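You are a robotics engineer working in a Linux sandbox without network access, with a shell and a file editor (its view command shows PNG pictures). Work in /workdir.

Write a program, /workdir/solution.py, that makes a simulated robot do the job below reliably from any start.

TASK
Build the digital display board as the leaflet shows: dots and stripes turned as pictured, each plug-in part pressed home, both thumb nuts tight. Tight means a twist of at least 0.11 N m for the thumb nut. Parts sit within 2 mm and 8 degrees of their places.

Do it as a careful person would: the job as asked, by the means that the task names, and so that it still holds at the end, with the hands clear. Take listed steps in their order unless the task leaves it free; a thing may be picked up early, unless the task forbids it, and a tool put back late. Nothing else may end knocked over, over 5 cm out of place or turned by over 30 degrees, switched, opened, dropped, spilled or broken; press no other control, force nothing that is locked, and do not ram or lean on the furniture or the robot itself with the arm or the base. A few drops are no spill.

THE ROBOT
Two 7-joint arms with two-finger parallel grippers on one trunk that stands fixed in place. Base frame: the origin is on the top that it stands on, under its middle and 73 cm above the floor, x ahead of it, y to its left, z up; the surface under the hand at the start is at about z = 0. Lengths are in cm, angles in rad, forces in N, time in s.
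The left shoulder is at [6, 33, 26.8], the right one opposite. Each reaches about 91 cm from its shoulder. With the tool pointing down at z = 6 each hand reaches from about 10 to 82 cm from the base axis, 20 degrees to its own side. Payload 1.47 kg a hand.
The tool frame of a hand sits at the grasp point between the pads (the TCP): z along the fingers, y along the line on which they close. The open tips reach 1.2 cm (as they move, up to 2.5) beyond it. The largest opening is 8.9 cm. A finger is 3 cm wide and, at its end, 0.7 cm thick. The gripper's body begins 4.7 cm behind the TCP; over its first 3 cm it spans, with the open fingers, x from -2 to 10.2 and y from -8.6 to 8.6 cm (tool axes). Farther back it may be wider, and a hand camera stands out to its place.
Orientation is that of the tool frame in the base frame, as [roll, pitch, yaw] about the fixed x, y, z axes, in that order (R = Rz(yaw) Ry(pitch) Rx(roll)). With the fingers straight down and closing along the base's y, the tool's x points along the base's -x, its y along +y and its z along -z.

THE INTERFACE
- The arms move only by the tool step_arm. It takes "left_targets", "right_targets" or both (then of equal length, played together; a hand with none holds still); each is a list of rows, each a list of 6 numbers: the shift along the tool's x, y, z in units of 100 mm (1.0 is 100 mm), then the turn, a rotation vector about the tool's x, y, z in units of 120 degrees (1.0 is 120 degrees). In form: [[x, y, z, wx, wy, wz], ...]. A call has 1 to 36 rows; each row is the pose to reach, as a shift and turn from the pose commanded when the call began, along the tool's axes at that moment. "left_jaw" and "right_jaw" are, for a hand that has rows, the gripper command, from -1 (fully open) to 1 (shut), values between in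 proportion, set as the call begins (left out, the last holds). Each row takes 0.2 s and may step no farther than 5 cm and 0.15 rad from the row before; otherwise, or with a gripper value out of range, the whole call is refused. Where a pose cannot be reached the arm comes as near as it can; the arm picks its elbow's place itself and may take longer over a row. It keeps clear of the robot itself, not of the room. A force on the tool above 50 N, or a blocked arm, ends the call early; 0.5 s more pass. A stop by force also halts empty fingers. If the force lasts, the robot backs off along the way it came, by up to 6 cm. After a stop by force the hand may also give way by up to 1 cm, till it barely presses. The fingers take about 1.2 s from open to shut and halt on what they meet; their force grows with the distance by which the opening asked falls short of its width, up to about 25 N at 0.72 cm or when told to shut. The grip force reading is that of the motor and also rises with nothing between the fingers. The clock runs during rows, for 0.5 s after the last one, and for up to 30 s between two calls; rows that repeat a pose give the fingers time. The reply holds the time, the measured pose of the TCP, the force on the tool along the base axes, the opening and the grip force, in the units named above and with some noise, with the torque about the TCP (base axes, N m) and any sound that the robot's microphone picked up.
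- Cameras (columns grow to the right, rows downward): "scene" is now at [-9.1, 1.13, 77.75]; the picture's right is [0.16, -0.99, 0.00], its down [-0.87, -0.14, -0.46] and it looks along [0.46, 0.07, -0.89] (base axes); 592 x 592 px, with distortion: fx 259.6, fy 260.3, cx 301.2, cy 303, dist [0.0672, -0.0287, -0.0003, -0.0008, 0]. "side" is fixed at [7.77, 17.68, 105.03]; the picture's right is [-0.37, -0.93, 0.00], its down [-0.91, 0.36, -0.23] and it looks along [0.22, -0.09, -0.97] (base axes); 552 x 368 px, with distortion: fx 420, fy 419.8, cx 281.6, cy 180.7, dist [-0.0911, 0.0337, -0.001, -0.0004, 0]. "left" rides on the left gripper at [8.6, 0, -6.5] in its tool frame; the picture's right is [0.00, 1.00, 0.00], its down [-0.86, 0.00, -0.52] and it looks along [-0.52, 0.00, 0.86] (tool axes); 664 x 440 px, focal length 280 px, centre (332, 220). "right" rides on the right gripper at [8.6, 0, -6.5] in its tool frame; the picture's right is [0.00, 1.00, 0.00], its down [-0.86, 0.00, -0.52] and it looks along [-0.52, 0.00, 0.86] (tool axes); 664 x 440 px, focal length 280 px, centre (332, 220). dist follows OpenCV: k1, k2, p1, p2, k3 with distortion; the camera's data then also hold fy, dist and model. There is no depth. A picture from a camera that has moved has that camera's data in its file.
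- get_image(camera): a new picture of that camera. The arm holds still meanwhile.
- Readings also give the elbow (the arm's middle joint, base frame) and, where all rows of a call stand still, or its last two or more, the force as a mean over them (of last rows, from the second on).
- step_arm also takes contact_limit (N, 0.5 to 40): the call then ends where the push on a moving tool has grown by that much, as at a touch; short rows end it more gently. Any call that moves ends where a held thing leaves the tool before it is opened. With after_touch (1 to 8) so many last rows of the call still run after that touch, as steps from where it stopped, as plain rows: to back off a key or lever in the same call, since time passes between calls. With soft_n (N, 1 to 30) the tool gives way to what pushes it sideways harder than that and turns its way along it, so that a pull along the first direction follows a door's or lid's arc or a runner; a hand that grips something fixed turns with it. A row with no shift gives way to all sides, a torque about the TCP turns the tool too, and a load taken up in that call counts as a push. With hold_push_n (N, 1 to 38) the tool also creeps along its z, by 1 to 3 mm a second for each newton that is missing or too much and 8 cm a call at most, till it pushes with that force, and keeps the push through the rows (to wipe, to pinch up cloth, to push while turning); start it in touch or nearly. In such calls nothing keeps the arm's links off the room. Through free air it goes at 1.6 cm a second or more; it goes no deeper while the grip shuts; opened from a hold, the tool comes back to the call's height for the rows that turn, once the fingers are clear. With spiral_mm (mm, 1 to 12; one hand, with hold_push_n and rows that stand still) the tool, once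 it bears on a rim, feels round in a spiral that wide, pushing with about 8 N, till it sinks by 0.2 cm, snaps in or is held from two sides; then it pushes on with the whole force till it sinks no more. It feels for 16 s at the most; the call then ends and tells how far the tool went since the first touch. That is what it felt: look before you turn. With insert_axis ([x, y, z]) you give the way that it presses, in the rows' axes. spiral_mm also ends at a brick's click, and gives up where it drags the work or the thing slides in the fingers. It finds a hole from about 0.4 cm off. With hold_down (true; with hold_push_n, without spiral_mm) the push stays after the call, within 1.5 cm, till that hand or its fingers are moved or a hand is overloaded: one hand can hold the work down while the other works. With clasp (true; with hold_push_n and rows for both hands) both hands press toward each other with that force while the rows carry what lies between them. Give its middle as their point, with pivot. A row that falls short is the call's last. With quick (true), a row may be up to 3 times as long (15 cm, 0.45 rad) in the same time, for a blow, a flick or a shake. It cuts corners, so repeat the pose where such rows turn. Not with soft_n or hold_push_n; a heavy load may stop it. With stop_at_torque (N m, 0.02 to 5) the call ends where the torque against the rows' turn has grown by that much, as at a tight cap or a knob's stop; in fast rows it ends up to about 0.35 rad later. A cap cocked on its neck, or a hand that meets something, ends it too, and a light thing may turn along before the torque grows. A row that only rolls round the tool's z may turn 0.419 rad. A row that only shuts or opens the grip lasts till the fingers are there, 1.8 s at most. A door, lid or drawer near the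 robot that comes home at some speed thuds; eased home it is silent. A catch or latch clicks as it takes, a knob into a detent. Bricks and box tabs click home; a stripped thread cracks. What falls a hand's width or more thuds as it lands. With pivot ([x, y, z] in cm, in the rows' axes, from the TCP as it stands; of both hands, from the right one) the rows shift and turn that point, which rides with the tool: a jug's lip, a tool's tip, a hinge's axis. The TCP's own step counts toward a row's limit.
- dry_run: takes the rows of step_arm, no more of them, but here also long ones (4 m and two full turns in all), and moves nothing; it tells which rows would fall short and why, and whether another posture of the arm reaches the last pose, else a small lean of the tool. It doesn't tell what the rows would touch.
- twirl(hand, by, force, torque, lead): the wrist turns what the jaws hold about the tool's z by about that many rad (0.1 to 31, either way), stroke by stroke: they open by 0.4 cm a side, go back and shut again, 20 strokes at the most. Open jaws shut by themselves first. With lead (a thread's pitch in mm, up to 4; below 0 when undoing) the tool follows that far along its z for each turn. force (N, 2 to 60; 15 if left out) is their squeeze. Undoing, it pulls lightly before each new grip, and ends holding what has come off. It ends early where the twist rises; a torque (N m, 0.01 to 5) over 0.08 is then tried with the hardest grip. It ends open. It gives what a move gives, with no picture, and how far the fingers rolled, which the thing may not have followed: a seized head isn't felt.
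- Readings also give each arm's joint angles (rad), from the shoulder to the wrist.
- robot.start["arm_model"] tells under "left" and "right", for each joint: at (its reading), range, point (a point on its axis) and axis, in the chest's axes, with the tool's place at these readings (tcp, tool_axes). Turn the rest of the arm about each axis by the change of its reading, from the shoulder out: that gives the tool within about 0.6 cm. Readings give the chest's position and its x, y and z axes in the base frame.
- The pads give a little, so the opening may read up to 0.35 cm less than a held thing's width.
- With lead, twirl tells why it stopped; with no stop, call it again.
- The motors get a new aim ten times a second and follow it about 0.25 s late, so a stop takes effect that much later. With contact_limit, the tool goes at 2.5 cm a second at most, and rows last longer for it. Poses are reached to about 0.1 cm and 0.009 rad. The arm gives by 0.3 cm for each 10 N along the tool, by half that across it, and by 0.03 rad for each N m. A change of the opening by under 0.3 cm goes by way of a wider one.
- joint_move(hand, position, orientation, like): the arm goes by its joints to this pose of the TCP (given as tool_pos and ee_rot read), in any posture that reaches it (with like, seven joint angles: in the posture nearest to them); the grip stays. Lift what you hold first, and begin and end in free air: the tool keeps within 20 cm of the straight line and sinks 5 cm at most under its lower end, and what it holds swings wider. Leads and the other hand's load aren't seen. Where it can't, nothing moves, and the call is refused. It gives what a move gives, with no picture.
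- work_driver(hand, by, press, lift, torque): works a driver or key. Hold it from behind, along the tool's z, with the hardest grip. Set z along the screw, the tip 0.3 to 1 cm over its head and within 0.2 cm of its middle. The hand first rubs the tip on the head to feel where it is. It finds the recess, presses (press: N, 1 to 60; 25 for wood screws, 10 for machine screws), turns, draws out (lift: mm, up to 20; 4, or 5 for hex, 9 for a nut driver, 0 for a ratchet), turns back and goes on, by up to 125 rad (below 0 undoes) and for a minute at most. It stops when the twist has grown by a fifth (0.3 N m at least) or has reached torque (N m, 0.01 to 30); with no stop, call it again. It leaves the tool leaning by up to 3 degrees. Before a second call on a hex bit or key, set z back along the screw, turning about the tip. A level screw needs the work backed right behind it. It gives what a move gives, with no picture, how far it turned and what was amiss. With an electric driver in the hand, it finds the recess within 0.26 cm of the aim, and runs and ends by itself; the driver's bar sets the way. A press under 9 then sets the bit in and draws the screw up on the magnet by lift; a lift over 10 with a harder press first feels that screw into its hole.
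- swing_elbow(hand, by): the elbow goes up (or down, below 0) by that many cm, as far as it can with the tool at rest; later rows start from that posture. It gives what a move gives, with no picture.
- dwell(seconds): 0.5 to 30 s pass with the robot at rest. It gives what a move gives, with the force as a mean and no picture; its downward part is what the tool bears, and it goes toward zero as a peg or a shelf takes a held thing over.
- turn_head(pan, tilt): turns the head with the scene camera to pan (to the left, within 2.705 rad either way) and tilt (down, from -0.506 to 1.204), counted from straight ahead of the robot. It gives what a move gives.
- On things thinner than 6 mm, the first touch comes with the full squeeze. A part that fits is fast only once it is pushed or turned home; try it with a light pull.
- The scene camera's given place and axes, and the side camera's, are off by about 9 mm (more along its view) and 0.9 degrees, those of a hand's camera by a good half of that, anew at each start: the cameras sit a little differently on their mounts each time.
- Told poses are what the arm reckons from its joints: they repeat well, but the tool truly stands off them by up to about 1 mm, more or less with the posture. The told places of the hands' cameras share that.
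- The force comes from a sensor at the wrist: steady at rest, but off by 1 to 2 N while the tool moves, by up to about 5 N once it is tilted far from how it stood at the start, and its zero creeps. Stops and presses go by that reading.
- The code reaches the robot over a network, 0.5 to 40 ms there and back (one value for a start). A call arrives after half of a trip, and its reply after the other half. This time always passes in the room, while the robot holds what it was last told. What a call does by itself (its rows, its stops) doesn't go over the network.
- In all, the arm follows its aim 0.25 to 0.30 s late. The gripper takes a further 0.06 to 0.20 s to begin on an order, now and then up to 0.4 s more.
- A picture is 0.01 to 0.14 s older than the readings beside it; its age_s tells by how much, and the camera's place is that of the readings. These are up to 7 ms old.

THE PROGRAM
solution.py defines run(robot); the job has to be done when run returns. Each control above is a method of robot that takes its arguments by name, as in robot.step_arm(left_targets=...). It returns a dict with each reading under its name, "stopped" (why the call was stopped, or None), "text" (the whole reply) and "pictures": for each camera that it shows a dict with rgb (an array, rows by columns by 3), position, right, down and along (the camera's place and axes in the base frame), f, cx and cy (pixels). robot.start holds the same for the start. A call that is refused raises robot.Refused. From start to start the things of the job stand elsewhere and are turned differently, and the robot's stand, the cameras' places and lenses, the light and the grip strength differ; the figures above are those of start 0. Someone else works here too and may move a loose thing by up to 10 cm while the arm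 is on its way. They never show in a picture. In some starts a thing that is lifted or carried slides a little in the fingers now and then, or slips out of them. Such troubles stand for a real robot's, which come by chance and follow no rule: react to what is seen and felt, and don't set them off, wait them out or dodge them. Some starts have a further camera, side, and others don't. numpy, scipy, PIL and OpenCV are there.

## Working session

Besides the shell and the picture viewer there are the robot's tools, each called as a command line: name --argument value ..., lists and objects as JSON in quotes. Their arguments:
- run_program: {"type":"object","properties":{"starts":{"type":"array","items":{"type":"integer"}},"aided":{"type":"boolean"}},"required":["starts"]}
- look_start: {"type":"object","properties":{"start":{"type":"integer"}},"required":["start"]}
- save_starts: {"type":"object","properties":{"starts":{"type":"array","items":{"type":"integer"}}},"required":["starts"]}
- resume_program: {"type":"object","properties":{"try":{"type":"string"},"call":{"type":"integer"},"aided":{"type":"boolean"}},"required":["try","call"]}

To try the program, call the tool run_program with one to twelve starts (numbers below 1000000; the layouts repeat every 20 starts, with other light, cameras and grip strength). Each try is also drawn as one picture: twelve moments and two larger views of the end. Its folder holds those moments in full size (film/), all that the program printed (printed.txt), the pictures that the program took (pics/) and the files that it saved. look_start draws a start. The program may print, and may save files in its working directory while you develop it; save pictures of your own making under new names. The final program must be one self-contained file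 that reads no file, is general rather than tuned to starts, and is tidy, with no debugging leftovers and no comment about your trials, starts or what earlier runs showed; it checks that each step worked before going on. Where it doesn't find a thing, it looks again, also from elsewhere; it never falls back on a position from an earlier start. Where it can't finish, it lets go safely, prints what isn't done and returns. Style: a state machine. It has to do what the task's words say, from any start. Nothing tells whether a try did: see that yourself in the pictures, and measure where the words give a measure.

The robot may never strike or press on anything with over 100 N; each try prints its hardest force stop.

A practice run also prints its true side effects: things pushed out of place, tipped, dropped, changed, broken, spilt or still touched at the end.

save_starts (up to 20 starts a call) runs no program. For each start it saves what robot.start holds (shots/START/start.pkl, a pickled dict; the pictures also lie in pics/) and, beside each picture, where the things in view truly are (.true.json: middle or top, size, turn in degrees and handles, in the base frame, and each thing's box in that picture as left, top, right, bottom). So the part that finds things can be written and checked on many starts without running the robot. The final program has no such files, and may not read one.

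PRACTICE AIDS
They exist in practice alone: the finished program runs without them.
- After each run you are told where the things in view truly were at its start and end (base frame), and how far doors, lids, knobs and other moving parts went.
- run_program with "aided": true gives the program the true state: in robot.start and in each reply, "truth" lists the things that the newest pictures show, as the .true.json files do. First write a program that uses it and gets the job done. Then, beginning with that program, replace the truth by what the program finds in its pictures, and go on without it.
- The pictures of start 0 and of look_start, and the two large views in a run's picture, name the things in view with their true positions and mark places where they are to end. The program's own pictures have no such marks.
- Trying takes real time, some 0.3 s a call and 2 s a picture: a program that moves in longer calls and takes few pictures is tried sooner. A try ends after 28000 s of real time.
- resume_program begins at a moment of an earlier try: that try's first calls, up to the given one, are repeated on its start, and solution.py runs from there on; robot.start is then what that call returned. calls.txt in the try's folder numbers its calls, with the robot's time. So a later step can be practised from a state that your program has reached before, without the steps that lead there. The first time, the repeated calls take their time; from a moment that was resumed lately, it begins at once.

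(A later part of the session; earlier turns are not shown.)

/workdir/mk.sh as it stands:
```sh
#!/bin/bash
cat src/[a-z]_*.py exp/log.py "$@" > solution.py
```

```bash
cd /workdir; cat src/g_arm.py; cat src/k_hand.py
```

```text
# ----------------------------------------------------------------------------
# Moving the arms
# ----------------------------------------------------------------------------

TALLEST, CRUISE_HEIGHT = 4.9, 8.5
ROOM_MARGIN, HAND_MARGIN, ARM_MARGIN = 1.2, 0.5, 2.0
JOINT_STRETCH = 0.7  # over a longer stretch the robot may choose a posture of its own
BENT_WRIST = 0.3  # a move by the joints neither starts nor ends with the wrist straight
CAMERA_PLACE, CAMERA_TILT = np.array([8.6, 0, -6.4]), 31.2


class Trouble(Exception):
    """A step did not work; the state machine decides how to go on."""


class NoWay(Trouble):
    """An arm can't get to where it should be."""


class Slipped(Trouble):
    """A part has left the fingers."""

    def __init__(self, arm):
        super().__init__("the part slipped out of the fingers")
        self.place = arm.pose[:3, 3]


def between(a, b, shift_step, turn_step, long_way=False):
    """Poses from a (left out) to b, evenly spaced. The turn about the vertical may go the long way round."""
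    turn = b[:3, :3] @ a[:3, :3].T
    spin = np.arctan2(turn[1, 0] - turn[0, 1], turn[0, 0] + turn[1, 1])
    tip = rotvec(rot(Z, -np.degrees(spin)) @ turn)
    if long_way:
        spin -= np.copysign(2 * np.pi, spin)
    shift = b[:3, 3] - a[:3, 3]
    n = int(max(np.linalg.norm(shift) / shift_step, np.hypot(spin, np.linalg.norm(tip)) / turn_step)) + 1
    return [pose(a[:3, 3] + t * shift, rot(Z, np.degrees(t * spin)) @ twist(np.r_[0, 0, 0, t * tip])[:3, :3] @ a[:3, :3])
            for t in np.arange(1, n + 1) / n]


def through(poses, shift_step=3.5, turn_step=0.135):
    return [T for a, b in zip(poses, poses[1:]) for T in between(a, b, shift_step, turn_step)]


def hand_gap(room, poses):
    """The least gap between the room and the hand at any of the poses."""
    poses = np.reshape(poses, (-1, 4, 4))
    return (room.distance(HAND_BALLS[:, :3] @ poses[:, :3, :3].transpose(0, 2, 1) + poses[:, None, :3, 3]) - HAND_BALLS[:, 3]).min()


def lowest(T, balls=HAND_BALLS):
    return (apply(T, balls[:, :3])[:, 2] - balls[:, 3]).min()


def way_up(room, T, height=CRUISE_HEIGHT):
    """Poses from T to one where the whole hand is above that height; near a post they also lead away from it."""
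    rise = max(0.0, height - lowest(T))
    apart = min(T[:3, 3] * [1, 1, 0] - POSTS, key=np.linalg.norm)
    for away in (0, 3, 6, 9):
        way = [T, shifted(T, min(rise, 2.5) * Z), shifted(T, rise * Z + away * unit(apart))]
        if np.linalg.norm(apart) > 22 or hand_gap(room, through(way, 1.0)) > min(2 * HAND_MARGIN, hand_gap(room, way[:2]) - 0.1):
            return way if away else way[::2]
    return way


def looking(point, distance, side, lean, off=0.0):
    """The tool pose whose camera sees the point from that distance, `off` degrees from its axis away from the fingers."""
    R = downward(side, lean)
    ray = R @ rot(Y, off - CAMERA_TILT) @ Z
    return pose(np.asarray(point) - distance * ray - R @ CAMERA_PLACE, R)


class Arm:
    def __init__(self, rig, name):
        self.rig, self.name = rig, name
        self.chain = Chain(rig.reading["arm_model"][name], np.array(rig.reading["chest position"]))
        self.camera = Camera(rig.reading["pictures"][name], self.pose)
        self.aim = self.pose
        self.held, self.held_width = None, 0.0
        self.parked, self.out, self.unreached = None, True, []

    def _read(self, key):
        return np.array(self.rig.reading[f"{self.name}_{key}"], float)

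    pose = property(lambda self: pose(self._read("tool_pos"), Rotation.from_euler("xyz", self._read("ee_rot")).as_matrix()))
    joints = property(lambda self: self._read("joint angles"))
    opening = property(lambda self: float(self._read("opening")))
    force = property(lambda self: self._read("ft_force"))
    torque = property(lambda self: self._read("ft_torque"))
    other = property(lambda self: self.rig.arms["right" if self.name == "left" else "left"])

    def look(self):
        """A view from the hand's camera. The arm rests in free air then, so later moves count from where it truly stands."""
        self.aim = self.pose
        picture = self.rig.robot.get_image(camera=self.name)["pictures"][self.name]
        return View(picture, self.camera, self.pose, self.opening, self.balls_in_sight(), self.held)

    def holds(self, width):
        return width - min(0.35, 0.6 * width) < self.opening < width + 0.15

    def _check_grip(self):
        if self.held and not self.holds(self.held_width):
            raise Slipped(self)

    def balls_in_sight(self):
        """Spheres (x, y, z, radius) round what the camera may see of the arms."""
        centres, radii = self.spheres(self.joints)
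        others, _ = self.other.spheres(self.other.joints)
        return np.vstack([np.c_[centres[0], radii][:-len(HAND_BALLS) - 4], np.c_[others[0], radii + 1.5]])

    # -- plain moves

    def follow(self, poses, width=None, rest=0, **options):
        """Go through the poses, one to a row. Tells why the robot stopped, if it did."""
        poses, self.out = list(poses) + [poses[-1]] * rest, True
        if width is not None:
            options[f"{self.name}_jaw"] = float(np.clip(1 - 2 * width / FULL_OPENING, -1, 1))
        while poses:
            rows = []
            for T in poses[:36]:
                step = inv(self.aim) @ T
                turn = rotvec(step[:3, :3])
                if rows and np.linalg.norm(turn) > 2.9:
                    break
                rows.append([float(v) for v in np.r_[step[:3, 3] / 10, turn / np.radians(120)]])
            reply = self.rig.call("step_arm", **{f"{self.name}_targets": rows}, **options)
            stopped = reply["stopped"] or ("it fell short" if "out of reach" in reply["text"] else None)
            if stopped and "line" in stopped:
                line = through([self.aim, self.aim, *poses[:len(rows)]], 0.02)
                self.aim = min(line, key=lambda T: np.linalg.norm(T[:3, 3] - self._read("tool_pos")))
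            else:
                self.aim = self.pose if stopped else poses[len(rows) - 1]
            poses = poses[len(rows):]
            self._check_grip()
            if stopped:
                return stopped
        return None

    def glide(self, *poses, step=3.5, **options):
        return self.follow(through([self.aim, *poses], step), **options)

    def stay(self, rows=1, **options):
        return self.follow([self.aim] * rows, **options)

    # -- moves that keep clear of the room

    def spheres(self, q):
        centres, radii = self.chain.spheres(q)
        tools = self.chain.tool_at(q)
        hand = np.einsum("nab,kb->nka", tools[:, :3, :3], HAND_BALLS[:, :3]) + tools[:, None, :3, 3]
        return np.concatenate([centres, hand], 1), np.r_[radii, HAND_BALLS[:, 3]]

    def clearance(self, q):
        """The least gap, at each posture, to the room, the arm's own upper part and the other arm as it will stand by then."""
        centres, radii = self.spheres(q)
        gaps = self.rig.room.distance(centres) - radii
        links = slice(2, -len(HAND_BALLS))
        gap = np.minimum(gaps[:, links].min(1), gaps[:, links.stop:].min(1) + ROOM_MARGIN - HAND_MARGIN)
        gap = np.minimum(gap, self.rig.relief.under_balls(centres[:, links], radii[links]).min(1) + 0.5)
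        hand = len(radii) - len(HAND_BALLS) - 4
        own = np.linalg.norm(centres[:, hand:, None] - centres[:, None, :5], axis=-1) - radii[hand:, None] - radii[:5]
        gap = np.minimum(gap, own.min((1, 2)) + 1.5)
        other = self.other
        leaving = other is self.rig.busy and other.parked is not None and not other.held
        others, other_radii = other.spheres(other.parked if leaving else other.joints)
        apart = cdist(centres.reshape(-1, 3), others[0]).reshape(len(centres), len(radii), -1) - radii[:, None] - other_radii - ARM_MARGIN
        apart[:, links.stop:, links.stop:] += ARM_MARGIN
        return np.minimum(gap, apart.min((1, 2)))

    def headroom(self, T, width=None):
        """How far the hand at T, with what it holds, is above anything that may stand on the table."""
        tips = [(x, y, fingertip(w)) for w in (self.opening, self.opening if width is None else width)
                for x in (-1.6, 1.6) for y in (-w / 2 - 0.7, w / 2 + 0.7)]
        if self.held:
            tips += list(apply(self.held[1], self.held[0].shape.corners))
        return min(apply(T, tips)[:, 2].min(), lowest(T, HAND_BALLS[:-HAND_TIPS])) - TALLEST

    def track(self, q, poses):
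        """The postures (n x rows x 7) that the arm takes along the poses from the postures q, and which get through."""
        q = np.atleast_2d(q)
        path, good = [], np.ones(len(q), bool)
        for T in poses:
            after, reached = self.chain.solve(np.tile(T, (len(q), 1, 1)), q, rounds=8)
            good &= reached & (self.chain.slack(after) > 0.02) & (np.abs(after - q).max(1) < 0.8)
            path.append(after)
            q = after
            if not good.any():
                break
        return np.stack(path, 1), good

    def strain(self, q, poses):
        """How awkward it is to go through the poses from each of the postures q; infinite where it can't be done."""
        path, good = self.track(q, poses)
        if not good.any():
            return np.full(len(good), np.inf)
        gap = self.clearance(path.reshape(-1, 7)).reshape(len(path), -1).min(1)
        slack = self.chain.slack(path).min(1)
        cost = (np.abs(path[:, -1, 2]) + 0.8 * np.abs(path[:, -1, 4]) + np.maximum(0, 5 - gap)
                + 8 * np.maximum(0, 0.2 - slack) + 5 * np.maximum(0, BENT_WRIST - np.abs(path[:, :, 5]).min(1)))
        return np.where(good & (gap > ROOM_MARGIN), cost, np.inf)

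    def best_postures(self, poses):
        """Postures above the first pose from which all the poses are reached, the easiest first, and their strain."""
        way = way_up(self.rig.room, poses[0])
        q = self.chain.postures(poses[0]) if hand_gap(self.rig.room, poses) > HAND_MARGIN else np.zeros((0, 7))
        if len(q):
            path, good = self.track(q, through(way))
            q = path[good, -1]
        if not len(q):
            return q, np.zeros(0)
        cost = self.strain(q, way[-1:] + through([*way[::-1], *poses[1:]]))
        order = [i for i in np.argsort(cost) if np.isfinite(cost[i])]
        return q[order], cost[order]

    def reach_cost(self, *poses):
        for T, other in product(self.unreached, poses):
            apart = difference(T, other)
            if np.linalg.norm(apart[:2]) < 2 and abs(apart[2]) < 10 and np.linalg.norm(apart[3:]) < 0.3:
                return np.inf
        cost = self.best_postures(poses)[1]
        return cost[0] if len(cost) else np.inf

    def _safe(self, path):
        """Whether a path of postures keeps its distance, or at least comes no closer than it starts."""
        gap = self.clearance(np.vstack([self.joints, path]))
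        return gap.min() > min(ROOM_MARGIN, gap[0] - 0.15)

    def _go(self, poses, **options):
        stopped = self.follow(poses, **options)
        if stopped or np.linalg.norm(self.pose[:3, 3] - poses[-1][:3, 3]) > 0.6:
            self.unreached.append(poses[-1])
            raise Trouble(f"the {self.name} arm did not get through: {stopped or 'it fell short'}")

    def rise(self):
        """Take the hand up above everything; on a slant where the elbow would else come near a wall."""
        way = way_up(self.rig.room, self.pose)
        if way[-1][2, 3] < self.pose[2, 3] + 0.3:
            return
        clear = shifted(self.pose, max(0.0, -self.headroom(self.pose)) * Z)
        slants = [[self.pose, clear, shifted(way[-1], rot(Z, turn) @ (far * X))] for far in (4, 8, 14) for turn in range(0, 360, 45)]
        for route in map(through, [way, *slants]):
            path, good = self.track(self.joints, route)
            if good[0] and self._safe(path[0]):
                return self._go(route)
        self._go(through(way, 0.5), contact_limit=10)

    def travel(self, target, then=(), width=None):
        """Go to the target, in a posture from which the poses `then` can be reached; over the top unless the straight way is free."""
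        postures, costs = self.best_postures([target, *then])
        up, down = way_up(self.rig.room, self.pose), way_up(self.rig.room, target)[::-1]
        routes = [through(up) + between(up[-1], down[0], 3.5, 0.135, way) + through(down) for way in (False, True)]
        if min(self.headroom(T, width) for T in through([self.pose, self.pose, target], 1.5, 0.1)) > -0.15:
            routes.insert(0, through([self.pose, target]))
        for route in routes:
            path, good = self.track(self.joints, route)
            if good[0] and self._safe(path[0]):
                cost = self.strain(path[:, -1], [target] + through([target, *then, *way_up(self.rig.room, [target, *then][-1])[1:]]))[0]
                if cost < (costs[0] + 1.2 if len(costs) else np.inf):
                    return self._go(route, width=width, rest=1)
        if len(postures):
            self.rise()
        if not any(self._swing(q) for q in postures[:4]):
            self.unreached += [target, *then]
            raise NoWay(f"the {self.name} arm finds no free way to {target[:3, 3].round(1)}")
        return self._go(through([self.pose, *down]), width=width, rest=1)

    def approach(self, target, then=(), width=None):
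        """Go to a pose among the things on the table; the last stretch is slow and ends at a touch."""
        way = way_up(self.rig.room, target, lowest(target) - self.headroom(target, width))[::-1]
        self.travel(way[0], [*way[1:], *then], width)
        if way[0][2, 3] > target[2, 3] + 0.02:
            self._go(through(way, 0.5), contact_limit=6, rest=1)

    def travel_to_any(self, ways, width=None):
        """Go to the first pose of the handiest of the ways, each a list of poses, and give that way."""
        turns = [np.linalg.norm(rotvec((inv(self.aim) @ way[0])[:3, :3])) for way in ways]
        costs = np.array([self.reach_cost(*way) for way in ways]) + turns
        for i in np.argsort(costs)[:min(4, np.isfinite(costs).sum())]:
            try:
                self.travel(ways[i][0], ways[i][1:], width)
                return ways[i]
            except NoWay:
                pass
        raise NoWay(f"the {self.name} arm reaches none of the places that it should go to")

    def park(self, places):
        """Get out of the other arm's way, in the same posture each time."""
        self.rise()
        if self.parked is None or not self._swing(self.parked):
            self.travel_to_any([[T] for T in places])
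            self.parked = self.joints
        self.out = False

    def _airy(self, postures):
        """Whether the way by the joints through the postures keeps its distance and stays above the things on the table."""
        path = np.vstack([np.linspace(a, b, 2 + int(np.abs(b - a).max() / 0.08)) for a, b in zip([self.joints, *postures], postures)])
        centres, radii = self.spheres(path)
        return self._safe(path) and (centres[:, :, 2] - radii).min() > CRUISE_HEIGHT - 2.5

    def _swing(self, goal):
        """Change to a posture by the joints, straight or by way of postures with the hand in the open."""
        for bend in np.copysign(BENT_WRIST, goal[5]) * np.array([1, -1]):
            bent = np.r_[self.joints[:5], bend, self.joints[6]]
            if abs(self.joints[5]) < 0.6 * BENT_WRIST and self._airy([bent]):
                self._go(through([self.aim, self.chain.tool_at(bent)[0]]), rest=1)
        middle = (self.joints + goal) / 2
        raised = middle - [0, 0.3, 0, 0.1, 0, 0, 0]
        ahead = np.r_[self.chain.postures(pose(self.chain.shoulder + [30, -0.15 * self.chain.shoulder[1], -3], downward(0)))[0, :6], middle[6]]
        detours = np.linspace(self.joints, ahead, 40) + RANDOM.normal(0, 0.3, (40, 7))
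        ways = [[goal], [raised, goal], [ahead, goal]] + [[q, *rest] for q in detours for rest in ([goal], [ahead, goal]) if self.chain.slack(q) > 0.1]
        refusals = 0
        for way in ways:
            stops = np.vstack([np.linspace(a, b, 2 + int(np.abs(b - a)[:6].max() / JOINT_STRETCH))[1:] for a, b in zip([self.joints, *way], way)])
            stops[:-1, 5] = np.copysign(np.maximum(np.abs(stops[:-1, 5]), BENT_WRIST), stops[:-1, 5])
            if refusals < 3 and self._airy(stops):
                try:
                    for q in stops:
                        self._joint_move(q)
                    return True
                except self.rig.robot.Refused:
                    refusals += 1
        return False

    def _joint_move(self, q):
        T, self.out = self.chain.tool_at(q)[0], True
        reply = self.rig.call("joint_move", hand=self.name, position=T[:3, 3].tolist(), like=q.tolist(),
                              orientation=Rotation.from_matrix(T[:3, :3]).as_euler("xyz").tolist())
        self.aim = self.pose if reply["stopped"] else T
        self._check_grip()
        if reply["stopped"] or np.abs(self.joints - q).max() > JOINT_STRETCH:
            raise Trouble(f"the {self.name} arm did not take its posture: {reply['stopped']}")


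class Rig:
    """The robot with its latest readings, and the room as far as it is known."""

    def __init__(self, robot):
        self.robot, self.reading = robot, robot.start
        self.room = self.relief = self.busy = None
        self.snaps = 0
        self.arms = {name: Arm(self, name) for name in ("left", "right")}

    def call(self, control, **arguments):
        self.reading = getattr(self.robot, control)(**arguments)
        self.snaps += bool(re.search(r"heard:.*snap", self.reading["text"]))
        return self.reading

# ----------------------------------------------------------------------------
# What a hand does with a part
# ----------------------------------------------------------------------------

HOVER, GIVE = 2.2, 0.035  # how far above a part the hand checks its aim; how far the arm gives for each newton
FIRST_PUSH, PRYING_FORCE, HEAVIEST_PART = 9.0, 15.0, 0.85


def viewpoints(arm, point, side, height, lean, slant, width):
    """Two tool poses whose camera sees a point from about that height, `slant` degrees off the vertical."""
    T = looking(point, (height - point[2]) / np.cos(np.radians(slant)), side, lean, CAMERA_TILT - lean - slant)
    T = shifted(T, max(0, -arm.headroom(T, width)) * Z)
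    return [shifted(T, way * 4.5 * T[:3, 1]) for way in (1, -1)]


def look_at(arm, point, side=None, close=True, facing=()):
    """Two views of what lies round a point; if that can be done, slanted ones of faces with the headings `facing`, or else from `side`."""
    styles = [(12.5, 0, 14), (14, 12, 0), (17, 25, -20)] if close else [(21, 22, 3), (21, 30, -25)]
    width = FULL_OPENING if close else 0
    trials = [(style, range(0, 360, 30)) for style in styles]
    if side is not None:
        trials.insert(0, (styles[0], [side]))
    if facing:
        trials.insert(0, ((12, -8, 38), [face + off for face in facing for off in range(-40, 41, 20)]))
    for style, sides in trials:
        pairs = [viewpoints(arm, point, side, *style, width) for side in sides]
        try:
            way = arm.travel_to_any([sorted(pair, key=lambda T: np.linalg.norm(T[:3, 3] - arm.aim[:3, 3])) for pair in pairs], width)
        except NoWay:
            continue
        first = arm.look()
        arm.travel(way[1])
        return [first, arm.look()]
    raise NoWay(f"the {arm.name} camera can't get a view of {point.round(0)}")


def sink(arm, start, depth, force):
    """Go straight down from a pose, slowly where things may meet, till the depth or the force is reached."""
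    steps, step = [0.0], 0.08 if force > 6 else 0.06
    while steps[-1] < depth:
        steps.append(min(depth, steps[-1] + (0.25 if 0.9 < steps[-1] < depth - 1 else step)))
    arm.follow([shifted(start, -down * Z) for down in steps[1:]], contact_limit=force, rest=1)


def feel_for_hole(arm, force):
    """With the part on a rim, let the hand feel round in a spiral and push on where it sinks."""
    if not arm.stay(2, hold_push_n=force, spiral_mm=4, insert_axis=(-arm.aim[2, :3]).tolist()):
        arm.glide(shifted(arm.aim, 1.2 * Z), rest=2)
        arm.aim = arm.pose


def lift_off(arm, height, unloaded):
    """Lift the held part a little. If something heavier hangs on to it, go back down and tell False."""
    low = arm.aim
    arm.glide(shifted(low, height * Z), step=0.3, rest=4)
    note("load", round(unloaded - arm.force[2], 2))
    if unloaded - arm.force[2] < HEAVIEST_PART:
        return True
    sink(arm, arm.aim, height, 4)
    return False


def pry(arm, foot, height, unloaded):
    """Rock a stuck part about its foot, so that a fingertip levers its pins out. Tells whether it then lifts off."""
    low = arm.aim
    for axis in low[:3, :2].T:
        for T in nudged(low, foot, [np.r_[0, 0, 0, np.radians(degrees) * axis] for degrees in (25, -25)]):
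            if np.isfinite(awkwardness(T[:3, :3]) + arm.strain(arm.joints, through([low, T]))[0]):
                arm.follow(through([low, T], 0.3, 0.06), rest=2, contact_limit=PRYING_FORCE)
                arm.follow(through([arm.aim, low], 0.3, 0.06), rest=2)
        if lift_off(arm, height, unloaded):
            return True
    return False


def let_go(arm, gap=TIGHT_GAP, rise=2.5):
    """Ease off, open the fingers a little and draw them back."""
    if np.linalg.norm(arm.pose[:3, 3] - arm.aim[:3, 3]) > 0.1:
        arm.follow([arm.pose])
    arm.held = None
    arm.stay(2, width=arm.opening + 2 * gap)
    arm.glide(shifted(arm.aim, 1.2 * way_out(arm.aim)), shifted(arm.aim, rise * way_out(arm.aim)), step=0.7, rest=1)


def empty_hand(arm, spots):
    """Set down whatever is between the fingers, at one of the spots if the arm gets there. Tells where."""
    arm.held_width = arm.opening
    with suppress(NoWay):
        arm.travel_to_any([[pose(spot + height * Z, downward(side)) for height in (11, 3)] for spot in spots for side in range(0, 360, 90)])
    sink(arm, arm.aim, arm.headroom(arm.pose) + TALLEST + 1, 2)
    let_go(arm, 1.2)
    return arm.pose[:3, 3]


def show_foot(arm, hold, with_sides):
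    """Hold a part out with its foot toward the other hand. Gives two views of it from end on, then those of its sides."""
    toward, viewer = np.copysign(90, arm.chain.shoulder[1]), arm.other
    arm.travel_to_any([[pose([x, 0, 19], rot(X, -toward) @ rot(Z, spin)) @ hold] for x in (30, 36) for spin in range(0, 360, 45)])
    foot = (arm.pose @ inv(hold))[:3, 3]

    def eye(distance, aside, above, roll):
        T = looking(foot, distance, toward + aside, 99 - above, 22)
        return nudged(T, foot, np.r_[0, 0, 0, np.radians(roll) * unit(foot - apply(T, CAMERA_PLACE))])[0]

    for near in (7, 9, 11):
        ways = [[eye(distance, aside, 13, roll) for distance, aside in ((near + 5, 0), (near, -5), (near, 5))] for roll in (0, 45, -45)]
        with suppress(NoWay):
            way = viewer.travel_to_any(ways, FULL_OPENING)
            break
    else:
        raise NoWay("the other hand can't get a view of the pins")
    views = []
    for T in way[1:]:
        viewer.travel(T)
        views.append(viewer.look())
    for aside, above in ((30, 18), (0, 40), (-30, 18)) * with_sides:
        with suppress(NoWay):
            viewer.travel_to_any([[eye(near + 1.5, aside, above, roll)] for roll in (0, 45, -45)])
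            views.append(viewer.look())
    viewer.travel(way[0])
    return views


def pin_tips(view, kind, T):
    """From end on the pins are bright spots on a plain foot: by how many degrees and how far they are off the pose T, and how plain they are."""
    step, turns = 0.02, np.arange(-90, 90, 3)
    grid = step * np.stack(np.meshgrid(*[np.arange(-70, 71)] * 2, [0]), -1)[:, :, 0]

    def plane(z):
        pixels = view.project(apply(T, grid + z * Z)).astype(np.float32)
        return cv2.GaussianBlur(cv2.remap(np.log(view.rgb.astype(np.float32) + 15), pixels, None, cv2.INTER_CUBIC), (0, 0), 1.5)

    def brush(radius):
        return cv2.getStructuringElement(cv2.MORPH_ELLIPSE, (2 * round(radius / step) + 1,) * 2)

    def tips(turn):
        return [rot(Z, turn) @ (pin.corners.mean(0) * [1, 1, 0]) for pin in kind.pins]

    spots = cv2.morphologyEx(plane(0).mean(2), cv2.MORPH_TOPHAT, np.ones((11, 11), np.uint8))
    spots = np.maximum(cv2.GaussianBlur(spots, (0, 0), 1.2) - cv2.GaussianBlur(spots, (0, 0), 4), 0)
    foot, inside = cv2.morphologyEx(plane(PIN), cv2.MORPH_OPEN, brush(0.12)), brush(kind.half[0] - 0.12)
    mean, square = (cv2.filter2D(foot ** power, -1, inside / inside.sum()) for power in (1, 2))
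    mottle = cv2.erode(np.sqrt(np.maximum(square - mean ** 2, 0).sum(2)), brush(0.06))
    fits = np.array([np.prod([cv2.warpAffine(spots, np.c_[np.eye(2), -tip[:2] / step], spots.shape) for tip in tips(turn)], 0) for turn in turns])
    fits = fits ** (1 / len(kind.pins)) * np.exp(-mottle / 0.2 - np.sum(grid ** 2, 2))
    k, i, j = np.unravel_index(fits.argmax(), fits.shape)
    weights = [spots ** 3 * np.exp(-np.sum((grid - grid[i, j] - tip) ** 2, 2) / 0.01) + 1e-12 for tip in tips(turns[k])]
    first, *_, last = (np.tensordot(weight, grid, 2) / weight.sum() for weight in weights)
    return heading(last - first), grid[i, j], fits[k, i, j]


def stripe_shows(views, kind, T, arm):
    """How much speaks for a capacitor's stripe being on the side where the pose T has it."""
    line = np.array([[-kind.half[0], y, z] for y in (-0.06, 0.06) for z in np.linspace(PIN + 0.15, PIN + 0.8 * kind.size[2], 8)])
    line, base = apply(T, line), apply(T, [[0, y, PIN] for y in (-0.3, -0.2, 0.2, 0.3)])
    fingers, total = Shape(finger_solids(arm.opening)), 0.0
    for view in views:
        pale = np.log(view.smooth.min(2).ravel() + 15.0)
        paler = pale[view.offsets(view.project(line))] - np.median(pale[view.offsets(view.project(base))])
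        facing = np.maximum(0, unit(view.eye[:3, 3] - line) @ -T[:3, 0] - 0.2)
        hidden = fingers.hides(apply(inv(arm.pose), line), apply(inv(arm.pose), view.eye[:3, 3]), 0.08)
        total += np.sum(facing * ~hidden * np.clip(paler - 0.5, -0.5, 0.5))
    return total


def turn_in_hand(views, kind, T, arm):
    """By how many degrees a round part that the arm holds is turned from the pose T; None if its pins don't show."""
    turns, shifts, plain = zip(*[pin_tips(view, kind, T) for view in views[:2]])
    note("pins", np.round(turns, 1), np.round(shifts, 2).tolist(), np.round(plain, 2))
    apart = wrap(turns[1] - turns[0], 180)
    if max(plain) < 0.09 or (abs(apart) > 10 and max(plain) < 1.5 * min(plain)):
        return None
    turn = turns[np.argmax(plain)] if abs(apart) > 10 else turns[0] + apart / 2
    if kind.striped:
        here, opposite = (stripe_shows(views, kind, T @ pose(shifts[np.argmax(plain)], rot(Z, turn + side)), arm) for side in (0, 180))
        note("stripe", round(here, 1), round(opposite, 1))
        turn += 180 * (opposite > here + 0.5)
    return turn
```

```bash
cd /workdir; ./mk.sh exp/o.py; python3 -c "import solution" && python3 -m pyflakes solution.py 2>/dev/null | head; cat exp/t_parts.py; cat exp/rv.py; cat py lg.sh
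```

```text
from data import *
import sys
NAME={'digit module':'digit','colon module':'colon','orange relay':'relay','buzzer module':'buzzer','white fuse':'fuse','coin cell':'cell','white spacer':'spacer','red window pane':'pane'}
def short(n): return NAME.get(n) or ('nut' if 'nut' in n else 'red cap' if 'red' in n else 'yellow cap' if 'yellow' in n else n)
FIX={'leaflet':LEAFLET,'board':BOARD,'foam':FOAM,'rack':RACK}
def dump(tb,f): pickle.dump(({n:tb.fixtures[sh] for n,sh in FIX.items() if sh in tb.fixtures},[(p.kind.name,p.pose,p.leaning,p.score,p.match,p.share) for p in tb.loose]),open(f,'wb'))
def undump(f):
    fx,ps=pickle.load(open(f,'rb')); tb=Table(fx['board']); tb.fixtures={FIX[n]:T for n,T in fx.items()}; tb.loose=[Part(KINDS[p[0]],*p[1:]) for p in ps]; return tb
if __name__=='__main__':
  for s in map(int,sys.argv[1:]):
    rig,st,V,B=calibrated(s); t=time.time(); tb=Table(B); tb.find_fixtures(V); tb.find_at_home(V); tb.find_missing(V,plan_round(B[:3,3],30,48)); P=tb.loose; dump(tb,f'exp/table{s}.pkl')
    TT=all_truth(V); line=[]; used=set()
    for x in TT:
        c=np.array(x['centre']); d=[np.linalg.norm(apply(p.pose,p.kind.shape.centre)-c) for p in P]; i=int(np.argmin(d)); p=P[i]; n=short(x['name'])
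        if d[i]>1.5: line.append(f'MISS {n} {c}'); continue
        used.add(i); tilt=angle_between(p.pose[:3,2],Z); bad=p.kind.name!=n or d[i]>.35
        if n not in('fuse','cell','spacer','nut'):
            bad|=abs(tilt-x['tilt'])>12 or (x['tilt']<60 and n not in('buzzer','red cap','yellow cap') and abs(wrap(heading(p.pose[:3,0])-x['yaw'],360/p.kind.spins))>12)
        if bad: line.append(f"{n}->{p.kind.name} d={d[i]:.1f} t={x['tilt']}/{tilt:.0f} y={x['yaw']}/{heading(p.pose[:3,0]):.0f} m={p.match:.1f} s={p.share:.2f} {p.leaning:d}")
    small=('nut','red cap','yellow cap')
    print(s,round(time.time()-t),'s',f'min b{min(P[i].belief for i in used):.1f}','|',' | '.join(line),' extra:',' | '.join(f'{p.kind.name} {p.middle[0]:.0f},{p.middle[1]:.0f} m{p.match:.1f} s{p.share:.2f}' for i,p in enumerate(P) if i not in used and not (p.kind.name in small and p.belief>1)),[int(sum(p.kind.name==n and p.belief>1 for p in P)) for n in small],flush=True)
"""dev: rebuild views and job state of a logged run"""
from data import *
exec(open('/workdir/exp/log.py').read().split('RESUME=None')[0].split('_look=Arm.look')[0].replace('def print(','def _p(').replace('def note(','def _n('))
def note(*a): print('  .',*a)
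class FakeRobot:
    Refused=type('Refused',(Exception,),{})
    def __init__(s,st): s.start=st
def job_at(run,start,k):
    d=rundir(run,start); st=pickle.load(open(d+'/start.pkl','rb')); job=Job(FakeRobot(st))
    state,data=_restore(job,f'{d}/st/{k}.pkl'); job.rig.reading=dict(job.rig.reading,**data['reading']); job.update_room(); return job
_M={}
def metas(run,start):
    if (run,start) not in _M:
        d=rundir(run,start); meta=pickle.load(open(d+'/meta.pkl','rb'))
        files=[f for f in sorted(glob.glob(d+'/pics/*.png'),key=lambda f:int(os.path.basename(f).split('_')[0])) if not os.path.basename(f).startswith('000')]
        for m,f in zip(meta,files[len(files)-len(meta):]): m['file']=f
        _M[run,start]=meta
    return _M[run,start]
def view_at(run,start,i,job=None):
    m=dict(metas(run,start)[i]); m['rgb']=cv2.imread(m['file'])[:,:,::-1].copy()
    job=job or job_at(run,start,max(m["state"],3 if os.path.exists(rundir(run,start)+"/st/3.pkl") else 0)); R=dict(job.rig.reading); keep=job.rig.reading; job.rig.reading=R
    for k in ('left','right'): R[k+'_joint angles']=m['q'][k]
    a=job.rig.arms[m['cam']]; v=View(m,a.camera,m['T'][m['cam']],m['w'][m['cam']],a.balls_in_sight(),m['held'] and (KINDS[m['held'][0]],m['held'][1])); v.m=m
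    job.rig.reading=keep
    return job,v
import lib; lib.note=note
def _leans(T): R=T[:3,:3]; return f'{heading(R[:,0]):.0f}/{np.degrees(np.arctan2(R[2,0],-R[2,2])):.0f}/{np.degrees(np.arcsin(R[2,1])):.0f}'
leans=_leans
#!/bin/bash
cd /workdir; PYTHONPATH=/workdir:/workdir/exp:$PYTHONPATH exec python3 "$@"
#!/bin/bash
# lg.sh RUN START FROM_STATE TO_STATE : part of a log
f=$(printf 'runs/%03d_start%s/log.txt' $1 $2)
sed -n "/^\[$3\] /,/^\[$4\] /p" $f | cut -c1-${5:-190}
```

```bash
cd /workdir; cat src/i_parts.py
```

```text
# ----------------------------------------------------------------------------
# Finding the parts
# ----------------------------------------------------------------------------

SMALL_KINDS = [kind for kind in KINDS.values() if kind.name != "pane"]
PART_PAINTS = {PAINTS.index(paint) for kind in SMALL_KINDS for solid in kind.body.solids for paint in solid.paints}
PART_COSTS = COSTS[[look_of(paint, upward) for paint in PART_PAINTS for upward in (0, 1)]].min(0)
POSSIBLE, BELIEVABLE, SURE = 0.4, 0.7, 1.2


@dataclass(eq=False)
class Part:
    """A part as the pictures show it: `score` tells of its colours, `match` of those per pixel, `share` of its edges."""

    kind: Kind
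    pose: np.ndarray
    leaning: bool = False
    score: float = 0.0
    match: float = 0.0
    share: float = 0.0
    inspected: bool = False

    middle = property(lambda self: apply(self.pose, self.kind.middle))
    thing = property(lambda self: (self.kind.shape, self.pose))
    belief = property(lambda self: self.match * self.share * (2 if self.kind.name == "cell" and self.share > 0.4 else 1))
    merit = property(lambda self: self.score * (0.5 + self.share) * (0.9 if self.leaning else 1.05 if self.pose[2, 2] > 0.99 else 1))

    def telling_sides(self):
        """For a part on its side, the headings of the faces that tell which way round it lies."""
        if abs(self.pose[2, 2]) > 0.7 or self.kind.flips or (self.kind.spins > 1 and not self.kind.round):
            return []
        return [heading(self.pose[:3, 2]) + 180 * end for end in range(1 + self.kind.round)]

    def flip(self):
        self.pose = self.pose @ self.kind.turned(rot(X, 180))

    def overlaps(self, other):
        points = apply(inv(other.pose) @ self.pose, self.kind.body.skin(0.3)[0])
        return np.mean(other.kind.body.distance(points) < -0.05) > 0.1 or np.linalg.norm(self.middle - other.middle) < 0.4


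def misfit(part, place):
    """How far a part's middle is from where it would be at a place, and by how many degrees it is turned from it."""
    kind = part.kind
    turn = min(np.linalg.norm(rotvec((inv(place @ T) @ part.pose)[:3, :3])) for T in kind.same)
    if kind.name == "buzzer" or kind.spins > 2:
        turn = min(turn, np.radians(min(angle_between((place @ T)[:3, 2], part.pose[:3, 2]) for T in kind.same)))
    return part.middle - apply(place, kind.middle), np.degrees(turn)


class Relief:
    """The height of the things on the table, on a fine grid."""

    STEP, UNIT, CORNER, SIZE = 0.1, 0.025, np.array([-8.0, -68.0]), np.array([800, 1300])

    def __init__(self, things, under=None):
        self.heights = np.zeros(self.SIZE, np.uint8) if under is None else under.heights.copy()
        self.widened = {0: self.heights}
        for shape, T in things:
            for solid in shape.solids:
                if not solid.flat:
                    self._add(apply(T, solid.corners), solid.normals @ T[:3, :3].T, solid.offsets, T[:3, 3])

    def _add(self, corners, normals, offsets, origin):
        cells = (corners[:, :2] - self.CORNER) / self.STEP
        low, high = np.maximum(np.floor(cells.min(0)), 0).astype(int), np.minimum(np.ceil(cells.max(0)) + 1, self.SIZE).astype(int)
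        if (high <= low).any():
            return
        mask = np.zeros(high - low, np.uint8)
        cv2.fillConvexPoly(mask, cv2.convexHull(np.round((cells - low)[:, ::-1] * 8).astype(np.int32)), 1, shift=3)
        places = (np.argwhere(mask) + low) * self.STEP + self.CORNER
        up = normals[:, 2] > 0.2
        tops = (((offsets + normals @ origin)[up] - places @ normals[up, :2].T) / normals[up, 2]).min(1)
        window = self.heights[low[0]:high[0], low[1]:high[1]]
        window[mask > 0] = np.maximum(window[mask > 0], np.round(np.minimum(tops, corners[:, 2].max()) / self.UNIT).clip(0, 255))

    def cells(self, points):
        i, j = (np.clip((points[..., k] - self.CORNER[k]) / self.STEP + 0.5, 0, self.SIZE[k] - 1).astype(np.int32) for k in (0, 1))
        return i * np.int32(self.SIZE[1]) + j

    def over(self, cells, margin):
        """The greatest height within the margin round each cell; the least for a margin below 0."""
        n = round(margin / self.STEP)
        if n not in self.widened:
            brush = cv2.getStructuringElement(cv2.MORPH_ELLIPSE if abs(n) < 7 else cv2.MORPH_RECT, (2 * abs(n) + 1,) * 2)
            self.widened[n] = (cv2.dilate if n > 0 else cv2.erode)(self.heights, brush)
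        return self.widened[n].ravel()[cells] * np.float32(self.UNIT)

    def at(self, points, margin=0.0):
        return self.over(self.cells(points), margin)

    def under_balls(self, centres, radii):
        """How far each of the spheres (... x k x 3) is above the things."""
        cells = self.cells(centres)
        return np.stack([centres[..., k, 2] - np.maximum(self.over(cells[..., k], np.ceil(1.2 * r) / 2) + r, self.over(cells[..., k], np.ceil(r)) + 0.7 * r)
                         for k, r in enumerate(radii)], -1)


def best_views(views, point, radius, count):
    """The views that show the most of what lies round the point."""
    ring = point + np.c_[circle(0, 0, radius, 8), np.zeros(8)]
    worth = np.array([view.sees(ring).mean() ** 2 / np.sum((view.eye[:3, 3] - point) ** 2) for view in views])
    return [views[i] for i in np.argsort(-worth)[:count] if worth[i] >= 0.15 * worth.max()]


def around(things, point, radius):
    return [(shape, T) for shape, T in things if shape.distance(apply(inv(T), point)) < radius]


def lying_poses(kind, rest, point):
    """Poses of a part in one of its rests, round about a point of the surface that bears it."""
    upright = abs(rest[2, 2]) > 0.99
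    turns = np.arange(0, 360 if not upright or kind.spins == 1 else 180, 20 if kind.body.radius < 1.6 else 15)
    steps = np.linspace(-0.5, 0.5, 3 if kind.body.radius < 1.3 else 5) * kind.body.radius
    if kind.round and upright:
        turns, steps = range(0, 360 // kind.spins, 90), np.linspace(-0.75, 0.75, 7)
    poses = np.repeat([pose(point, rot(Z, turn)) @ rest for turn in turns], len(steps) ** 2, 0)
    poses[:, :2, 3] += np.tile([(x, y) for x in steps for y in steps], (len(turns), 1))
    return poses


def lookalikes(kind, T, leaning):
    """The poses in which the part's body fills the same room as at T; unless it leans, only those that rest as T does."""
    turns = range(0, 360 // kind.spins, 15 if kind.round else 180)
    spins = pose(), pose(R=rot(Z, 180))
    flips = [np.eye(3), rot(np.cross(T[2, :3], Z) + 1e-6 * X, 180) @ rot(Z, 180) if kind.round else rot(X, 180)][:2 - kind.flips]
    poses = np.array([T @ kind.turned(flip @ rot(Z, turn)) for turn in turns for flip in flips])
    if leaning:
        return poses
    rolls = kind.round and abs(T[2, 2]) < 0.1
    return poses[[rolls or any(other[2, :3] @ (T @ spin)[2, :3] > 0.98 for spin in spins) for other in poses]]


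def play_of(kind, T, leaning, shift, turn):
    """How a part may move from T: a round one that lies on its side may also roll."""
    if leaning:
        return free(shift, turn)
    rolls = kind.round and kind.pins and abs(T[2, 2]) < 0.1
    return np.vstack([level(shift, turn), np.r_[0, 0, 0, turn * T[:3, 2]]])[:3 + bool(rolls)]


def dot_shows(views, kind, T):
    """How plainly a part's dot shows near where the pose T has it, from 0 to about 5."""
    views = [view for view in views if unit(view.eye[:3, 3] - T[:3, 3]) @ T[:3, 2] > 0.3]
    if not kind.dotted or not views:
        return 0.0
    body, spot = kind.solids[0], kind.solids[-1]
    points = spot.corners.mean(0) + 0.05 * np.stack(np.meshgrid(*[np.arange(-6, 7)] * 2, [0]), -1)[:, :, 0]
    face, paint = (COSTS[look_of(PAINTS.index(solid.paints[-2]), 0.5)] for solid in (body, spot))
    colours = [view.colours.ravel()[view.offsets(view.project(apply(T, points)))] for view in views]
    gains = [(face[bins] - paint[bins]) * (kind.body.distance(points - 0.1 * Z) < 0) for bins in colours]
    return max(0.0, *[cv2.blur(gain, (4, 4)).max() for gain in gains])


def turned_round(views, kind, T):
    """Whether the views show the part's dot at the other end than the pose T has it."""
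    return dot_shows(views, kind, T @ kind.turned(rot(Z, 180))) > dot_shows(views, kind, T) + 1


def hole_side(views, part):
    """Above 0 if a cap's hole shows at the end where its pose has it, below 0 if at the other."""
    core = np.vstack([circle(0, 0, radius, 12) for radius in (0.05, 0.11, 0.17)])
    total = 0.0
    for view in views:
        facing = unit(view.eye[:3, 3] - part.middle) @ part.pose[:3, 2]
        shade, end = np.log(view.smooth[..., 0].ravel() + 15.0), part.kind.size[2] * (facing > 0)
        inner, rim = (shade[view.offsets(view.project(apply(part.pose, np.c_[points, np.full(len(points), end)])))] for points in (core, circle(0, 0, 0.42, 12)))
        total -= facing ** 3 * np.clip(np.median(rim) - np.quantile(inner, 0.2) - 0.3, -0.3, 0.3)
    return total


def weighed(views, kind, T, leaning, share):
    (score,), (area,) = likeness(views, kind.shape, T, min(0.07 * max(1, kind.body.radius / 3), 0.2), shaded=True)
    return Part(kind, T, leaning, score, score / (area + 1), share)


def fitted(views, kind, T, leaning, others):
    """The part that fits the pictures best near the pose T, either resting as in T or leaning on something."""
    play = play_of(kind, T, leaning, 0.2, 0.25 / max(kind.body.radius, 2))
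    step = 0.2 * max(1, kind.body.radius / 4)
    T = climb(lambda poses: likeness(views, kind.body, poses, step)[0], T, apply(T, kind.middle), play, 7 if leaning else 4, 64 if leaning else 40)
    T = snug(views, kind.body, T, play / 2, (3, 2.5), others)[0]
    poses = lookalikes(kind, T, leaning)
    parts = []
    for T in poses[np.argsort(-likeness(views, kind.shape, poses, step / 2.5, shaded=True)[0])[:1 if kind.round else 2]]:
        T, share = snug(views, kind.body, T, play_of(kind, T, leaning, 0.1, 0.1), (2, 1.5), others)
        parts.append(weighed(views, kind, T, leaning, share))
    return max(parts, key=lambda part: part.merit * (1 + 0.1 * dot_shows(views, kind, part.pose)))


def tumbled(views, part):
    """The best of many poses that are turned any way round about a part's middle."""
    moves = np.c_[RANDOM.normal(0, 0.15, (900, 3)), Rotation.random(900, RANDOM).as_rotvec()]
    poses = nudged(part.pose, part.middle, moves)
    return poses[likeness(views, part.kind.body, poses, 0.25)[0].argmax()]


def recognise(views, kinds, point, relief, others):
    """The parts that may explain the pictures round a point."""
    floors = {round(float(relief.at(point, margin)), 1) for margin in (-0.8, 0, 0.8)}
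    starts = []
    for kind in kinds:
        for rest in kind.rests:
            for floor in floors:
                poses = lying_poses(kind, rest, np.r_[point[:2], floor])
                scores = likeness(views[:3], kind.body, poses, 0.3 if kind.body.radius < 1.5 else 0.42)[0]
                starts.append((scores.max(), kind, poses[scores.argmax()]))
    starts = sorted(starts, key=lambda start: -start[0])[:5]
    starts = [(kind, T) for score, kind, T in starts if score > 0.6 * starts[0][0]]
    parts = [fitted(views, kind, T, False, others) for kind, T in starts]
    best = max(parts, key=lambda part: part.merit, default=None)
    if best and (around(others, best.middle, best.kind.body.radius + 0.7) or best.share < 0.55 < best.belief):
        parts += [fitted(views, kind, T, True, others) for kind, T in starts[:2]]
        best = max(parts, key=lambda part: part.merit)
        if 0.25 < best.belief < 1.5:
            parts.append(fitted(views, best.kind, tumbled(views, best), True, others))
    return parts


def plan_round(centre, length, width):
    return centre * [1, 1, 0] + np.stack(np.meshgrid(np.arange(-length, length, 0.25), np.arange(-width, width, 0.25), [0.0], indexing="ij"), -1)[:, :, 0]


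class Table:
    """What is known of the things on the table."""

    def __init__(self, board):
        self.fixtures = {BOARD: board}
        self.loose, self.seated = [], {}
        self.blanks = []  # where a closer look found nothing

    board = property(lambda self: self.fixtures[BOARD])
    parts = property(lambda self: self.loose + [Part(seat.kind, self.board @ place) for seat, place in self.seated.items()])

    def things(self, without=()):
        parts = sorted((part for part in self.parts if part not in without), key=lambda part: part.middle[2])
        return list(self.fixtures.items()) + [part.thing for part in parts]

    def relief(self, without=()):
        return Relief([thing for thing in self.things(without) if thing[0] is not LEAFLET])

    def find_fixtures(self, views):
        for shape, model, headings in ((LEAFLET, LEAFLET, range(-40, 41, 4)), (FOAM, FOAM, range(0, 360, 5)), (RACK, FULL_RACK, range(0, 360, 5))):
            self.fixtures.pop(shape, None)
            for view in views:
                view.expect(self.things())
            T, share = seek(views, model, headings)
            if share > 0.25:
                self.fixtures[shape] = T
        self.fixtures = dict(sorted(self.fixtures.items(), key=lambda item: item[0] is not LEAFLET))

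    def adjust_fixture(self, shape, views):
        """Fit a fixture to new pictures, since each arm and posture has its own small error."""
        T = self.fixtures[shape]
        others = [part.thing for part in self.parts if shape.distance(apply(inv(T), part.middle)) < 2]
        T, share = snug(views, shape, lined_up(views, shape, T, 0.45, others), level(0.08, 0.005), (2, 1.5), others)
        if share > 0.3:
            self.fixtures[shape] = T
        return share

    def follow_fixture(self, shape, views):
        """Find a fixture that has been moved."""
        T = self.fixtures.pop(shape)
        for view in views:
            view.expect(list(self.fixtures.items()))
        found, share = seek(views, shape)
        self.fixtures[shape] = found if share > 0.4 else T
        note("follow", share)
        return share > 0.4

    def map(self, views):
        """Find all the things anew."""
        self.loose = []
        if self.adjust_fixture(BOARD, best_views(views, self.board[:3, 3], 6, 4)) < 0.3:
            self.follow_fixture(BOARD, views)
        self.find_fixtures(views)
        self.find_missing(views, plan_round(self.board[:3, 3], 30, 48))

    def find_missing(self, views, places):
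        self.find_at_home(views)
        self.find_parts(views, places)
        if self.missing():
            self.find_parts(views, places, keen=True)

    def doubtful(self):
        """The parts not yet seen from close by that may be taken for what they are not."""
        def spare(kind):
            return self.count(kind) > sum(seat.kind is kind for seat in SEATS)

        return sorted((part for part in self.loose if not part.inspected and (part.belief < SURE or spare(part.kind))), key=lambda part: part.belief)

    def unseated(self):
        """The small kinds of which parts may still lie about."""
        return [kind for kind in SMALL_KINDS if any(seat.kind is kind and seat not in self.seated for seat in SEATS)]

    def count(self, kind):
        return sum(part.kind is kind and part.belief > SURE for part in self.loose) + sum(seat.kind is kind for seat in self.seated)

    def missing(self):
        return [kind for kind in SMALL_KINDS if self.count(kind) < sum(seat.kind is kind for seat in SEATS)]

    def _admit(self, part, keen=False):
        """Take a part into the map. If such a part is missing a fair likeness will do, and with `keen` a poor one."""
        if part.kind in self.missing() or part.kind not in SMALL_KINDS:
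            credible = part.belief > BELIEVABLE or (keen and (part.belief > POSSIBLE or (part.share > 0.5 and part.match > 0.25)))
        else:
            rivals = [other.belief for other in self.loose if other.kind is part.kind]
            credible = part.belief > SURE and (keen or part.belief > min([2 * SURE] + rivals))
        if not credible or any(part.overlaps(other) for other in self.parts):
            return False
        self.loose.append(part)
        return True

    def _likeliest(self, parts, upward=Z):
        """The best of the parts that may explain the same pixels. A nut is taken to have its top toward `upward`."""
        missing = self.missing()
        best = max(parts, key=lambda part: part.merit * (1 if part.kind in missing else 0.65))
        if best.kind.name == "nut" and best.pose[:3, 2] @ upward < 0:
            best.flip()
        return best

    def _expect(self, views):
        for view in views:
            view.expect(list(self.fixtures.items()))
            for part in self.parts:
                view.overlook(part.kind.shape.solids, part.pose)

    def find_at_home(self, views):
        """Look for parts where the rack keeps them."""
        for name, home in HOMES.items():
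            kind = KINDS[name]
            if RACK in self.fixtures and not self.count(kind):
                T, rack, leaning = self.fixtures[RACK] @ home, [(RACK, self.fixtures[RACK])], name != "pane"
                near = best_views(views, T[:3, 3], kind.body.radius / 2, 4)
                self._expect(near)
                found = fitted(near, kind, T, leaning, rack), self._sighting(near, kind, T, level(0.15, 0.03), rack, leaning)
                self._admit(self._likeliest(found), keen=leaning)

    def find_parts(self, views, places, keen=False):
        """Add the parts that the views show at the places (n x m x 3), wherever the known things leave pixels unexplained."""
        self._expect(views)
        ground = Relief([thing for thing in self.fixtures.items() if thing[0] is not LEAFLET])
        points = places + (ground.at(places)[..., None] + 0.65) * Z
        lookups = []
        for view in views:
            at = view.offsets(view.project(points))
            weight = ~view.blocked.ravel()[at] * (20 / np.linalg.norm(points - view.eye[:3, 3], axis=2)) ** 4
            lookups.append((view, at, weight.astype(np.float32)))
        untried = (STAND.distance(points) > 0.6) & (points[..., 0] > 1)
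        seen = sum(weight for *_, weight in lookups) + 0.1
        for _ in range(4 + places.size // 4000):
            odd = sum(weight * np.clip(view.ground.ravel()[at] - PART_COSTS[view.bins.ravel()[at]], -2, 4) for view, at, weight in lookups)
            odd = cv2.GaussianBlur(odd / seen, (0, 0), 1.3) * untried
            if odd.max() < (0.5 if keen else 1.2):
                break
            point = points.reshape(-1, 3)[odd.argmax()]
            untried &= np.linalg.norm(points - point, axis=2) > 0.8
            kinds = [kind for kind in self.unseated() if kind in self.missing() or not (keen or kind.name == "cell")]
            found = recognise(best_views(views, point, 1.0, 4), kinds, point, ground, around(self.things(), point, 4))
            part = found and self._likeliest(found)
            if part and (part.belief > SURE or all(np.linalg.norm(part.middle - blank) > 1.2 for blank in self.blanks)) and self._admit(part, keen):
                for view in views:
                    view.overlook(part.kind.shape.solids, part.pose)

    def review(self, views, part, afresh=False):
        """Fit a known part to new pictures; `afresh` also weighs its other rests. Gives None and forgets it if it's gone."""
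        self.loose.remove(part)
        self._expect(views)
        others = around(self.things(), part.middle, 2 + part.kind.body.radius)
        found = [fitted(views, part.kind, part.pose, part.leaning, others)]
        if part.kind in SMALL_KINDS and (afresh or found[0].belief < SURE):
            ground = Relief([thing for thing in self.fixtures.items() if thing[0] is not LEAFLET])
            found += recognise(views, [part.kind] if found[0].belief > 1.5 else self.unseated(), part.middle, ground, others)
            if self._likeliest(found).belief < SURE:
                found += recognise(views, self.missing(), part.middle, ground, others)
        best = self._likeliest(found, part.pose[:3, 2] if part.kind.name == "nut" else Z)
        best.inspected = afresh
        if best.kind.name.endswith(" cap") and hole_side(views, best) < 0:
            best.flip()
        if best.kind.name == "buzzer" and min(best.pose[2, 2], part.pose[2, 2]) > 0.97:  # its pins are hidden
            best.pose = best.pose @ pose(R=rot(Z, heading(part.pose[:3, 0]) - heading(best.pose[:3, 0])))
        note("review", part.kind.name, "->", best.kind.name, best.middle.round(2), f"up {best.pose[2, 2]:.2f} yaw {heading(best.pose[:3, 0]):.0f} m {best.match:.1f} s {best.share:.2f} l {best.leaning:d}",
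             "moved", (best.middle - part.middle).round(2))
        if self._admit(best, keen=True):
            return best
        self.blanks += [part.middle] * afresh
        return None

    def _sighting(self, views, kind, T, play, others, leaning=False):
        T, share = snug(views, kind.body, T, play, (4, 3, 2, 1.5), others)
        return weighed(views, kind, T, leaning, share)

    def track(self, part, T, view, earlier):
        """Where a part is that was last seen at T, from a new view and earlier ones; None if it has moved."""
        self.loose.remove(part)
        self._expect([view])
        others = around(self.things(), part.middle, 2 + part.kind.body.radius)
        self.loose.append(part)
        seen = self._sighting([view], part.kind, T, level(0.12, 0.02), others)
        note("track", (seen.pose - T)[:3, 3].round(2), f"m {seen.match:.1f} s {seen.share:.2f}")
        if seen.match < 0.3 or seen.share < 0.3 or turned_round([view], part.kind, seen.pose):
            return None
        if earlier:
            return snug([view, *earlier], part.kind.body, seen.pose, np.vstack([level(0.05, 0.02), 0.03 * np.eye(6)[2]]), (2, 1.5), others)[0]
        return seen.pose

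    def stripe(self, views, kind, T):
        """The capacitor that stands at about the pose T, turned as the views of its stripe show it."""
        self._expect(views)
        others, play = around(self.things(), T[:3, 3], 3), np.diag([0.06, 0.06, 0.02, 0.015, 0.015, 0.1])
        return max((self._sighting(views, kind, T @ pose(R=rot(Z, turn)), play, others) for turn in [*range(-36, 37, 9), 180]), key=lambda part: part.score)

    def shows(self, views, kind, T):
        """Whether the views show a part of that kind at the pose T."""
        self._expect(views)
        seen = self._sighting(views, kind, T, level(0.06, 0.02), around(self.things(), T[:3, 3], 2 + kind.body.radius))
        note("shows", (seen.pose - T)[:3, 3].round(2), f"m {seen.match:.1f} s {seen.share:.2f}")
        return seen.match > -0.3 and seen.share > 0.45 and np.linalg.norm((seen.pose - T)[:3, 3]) < 0.18
```

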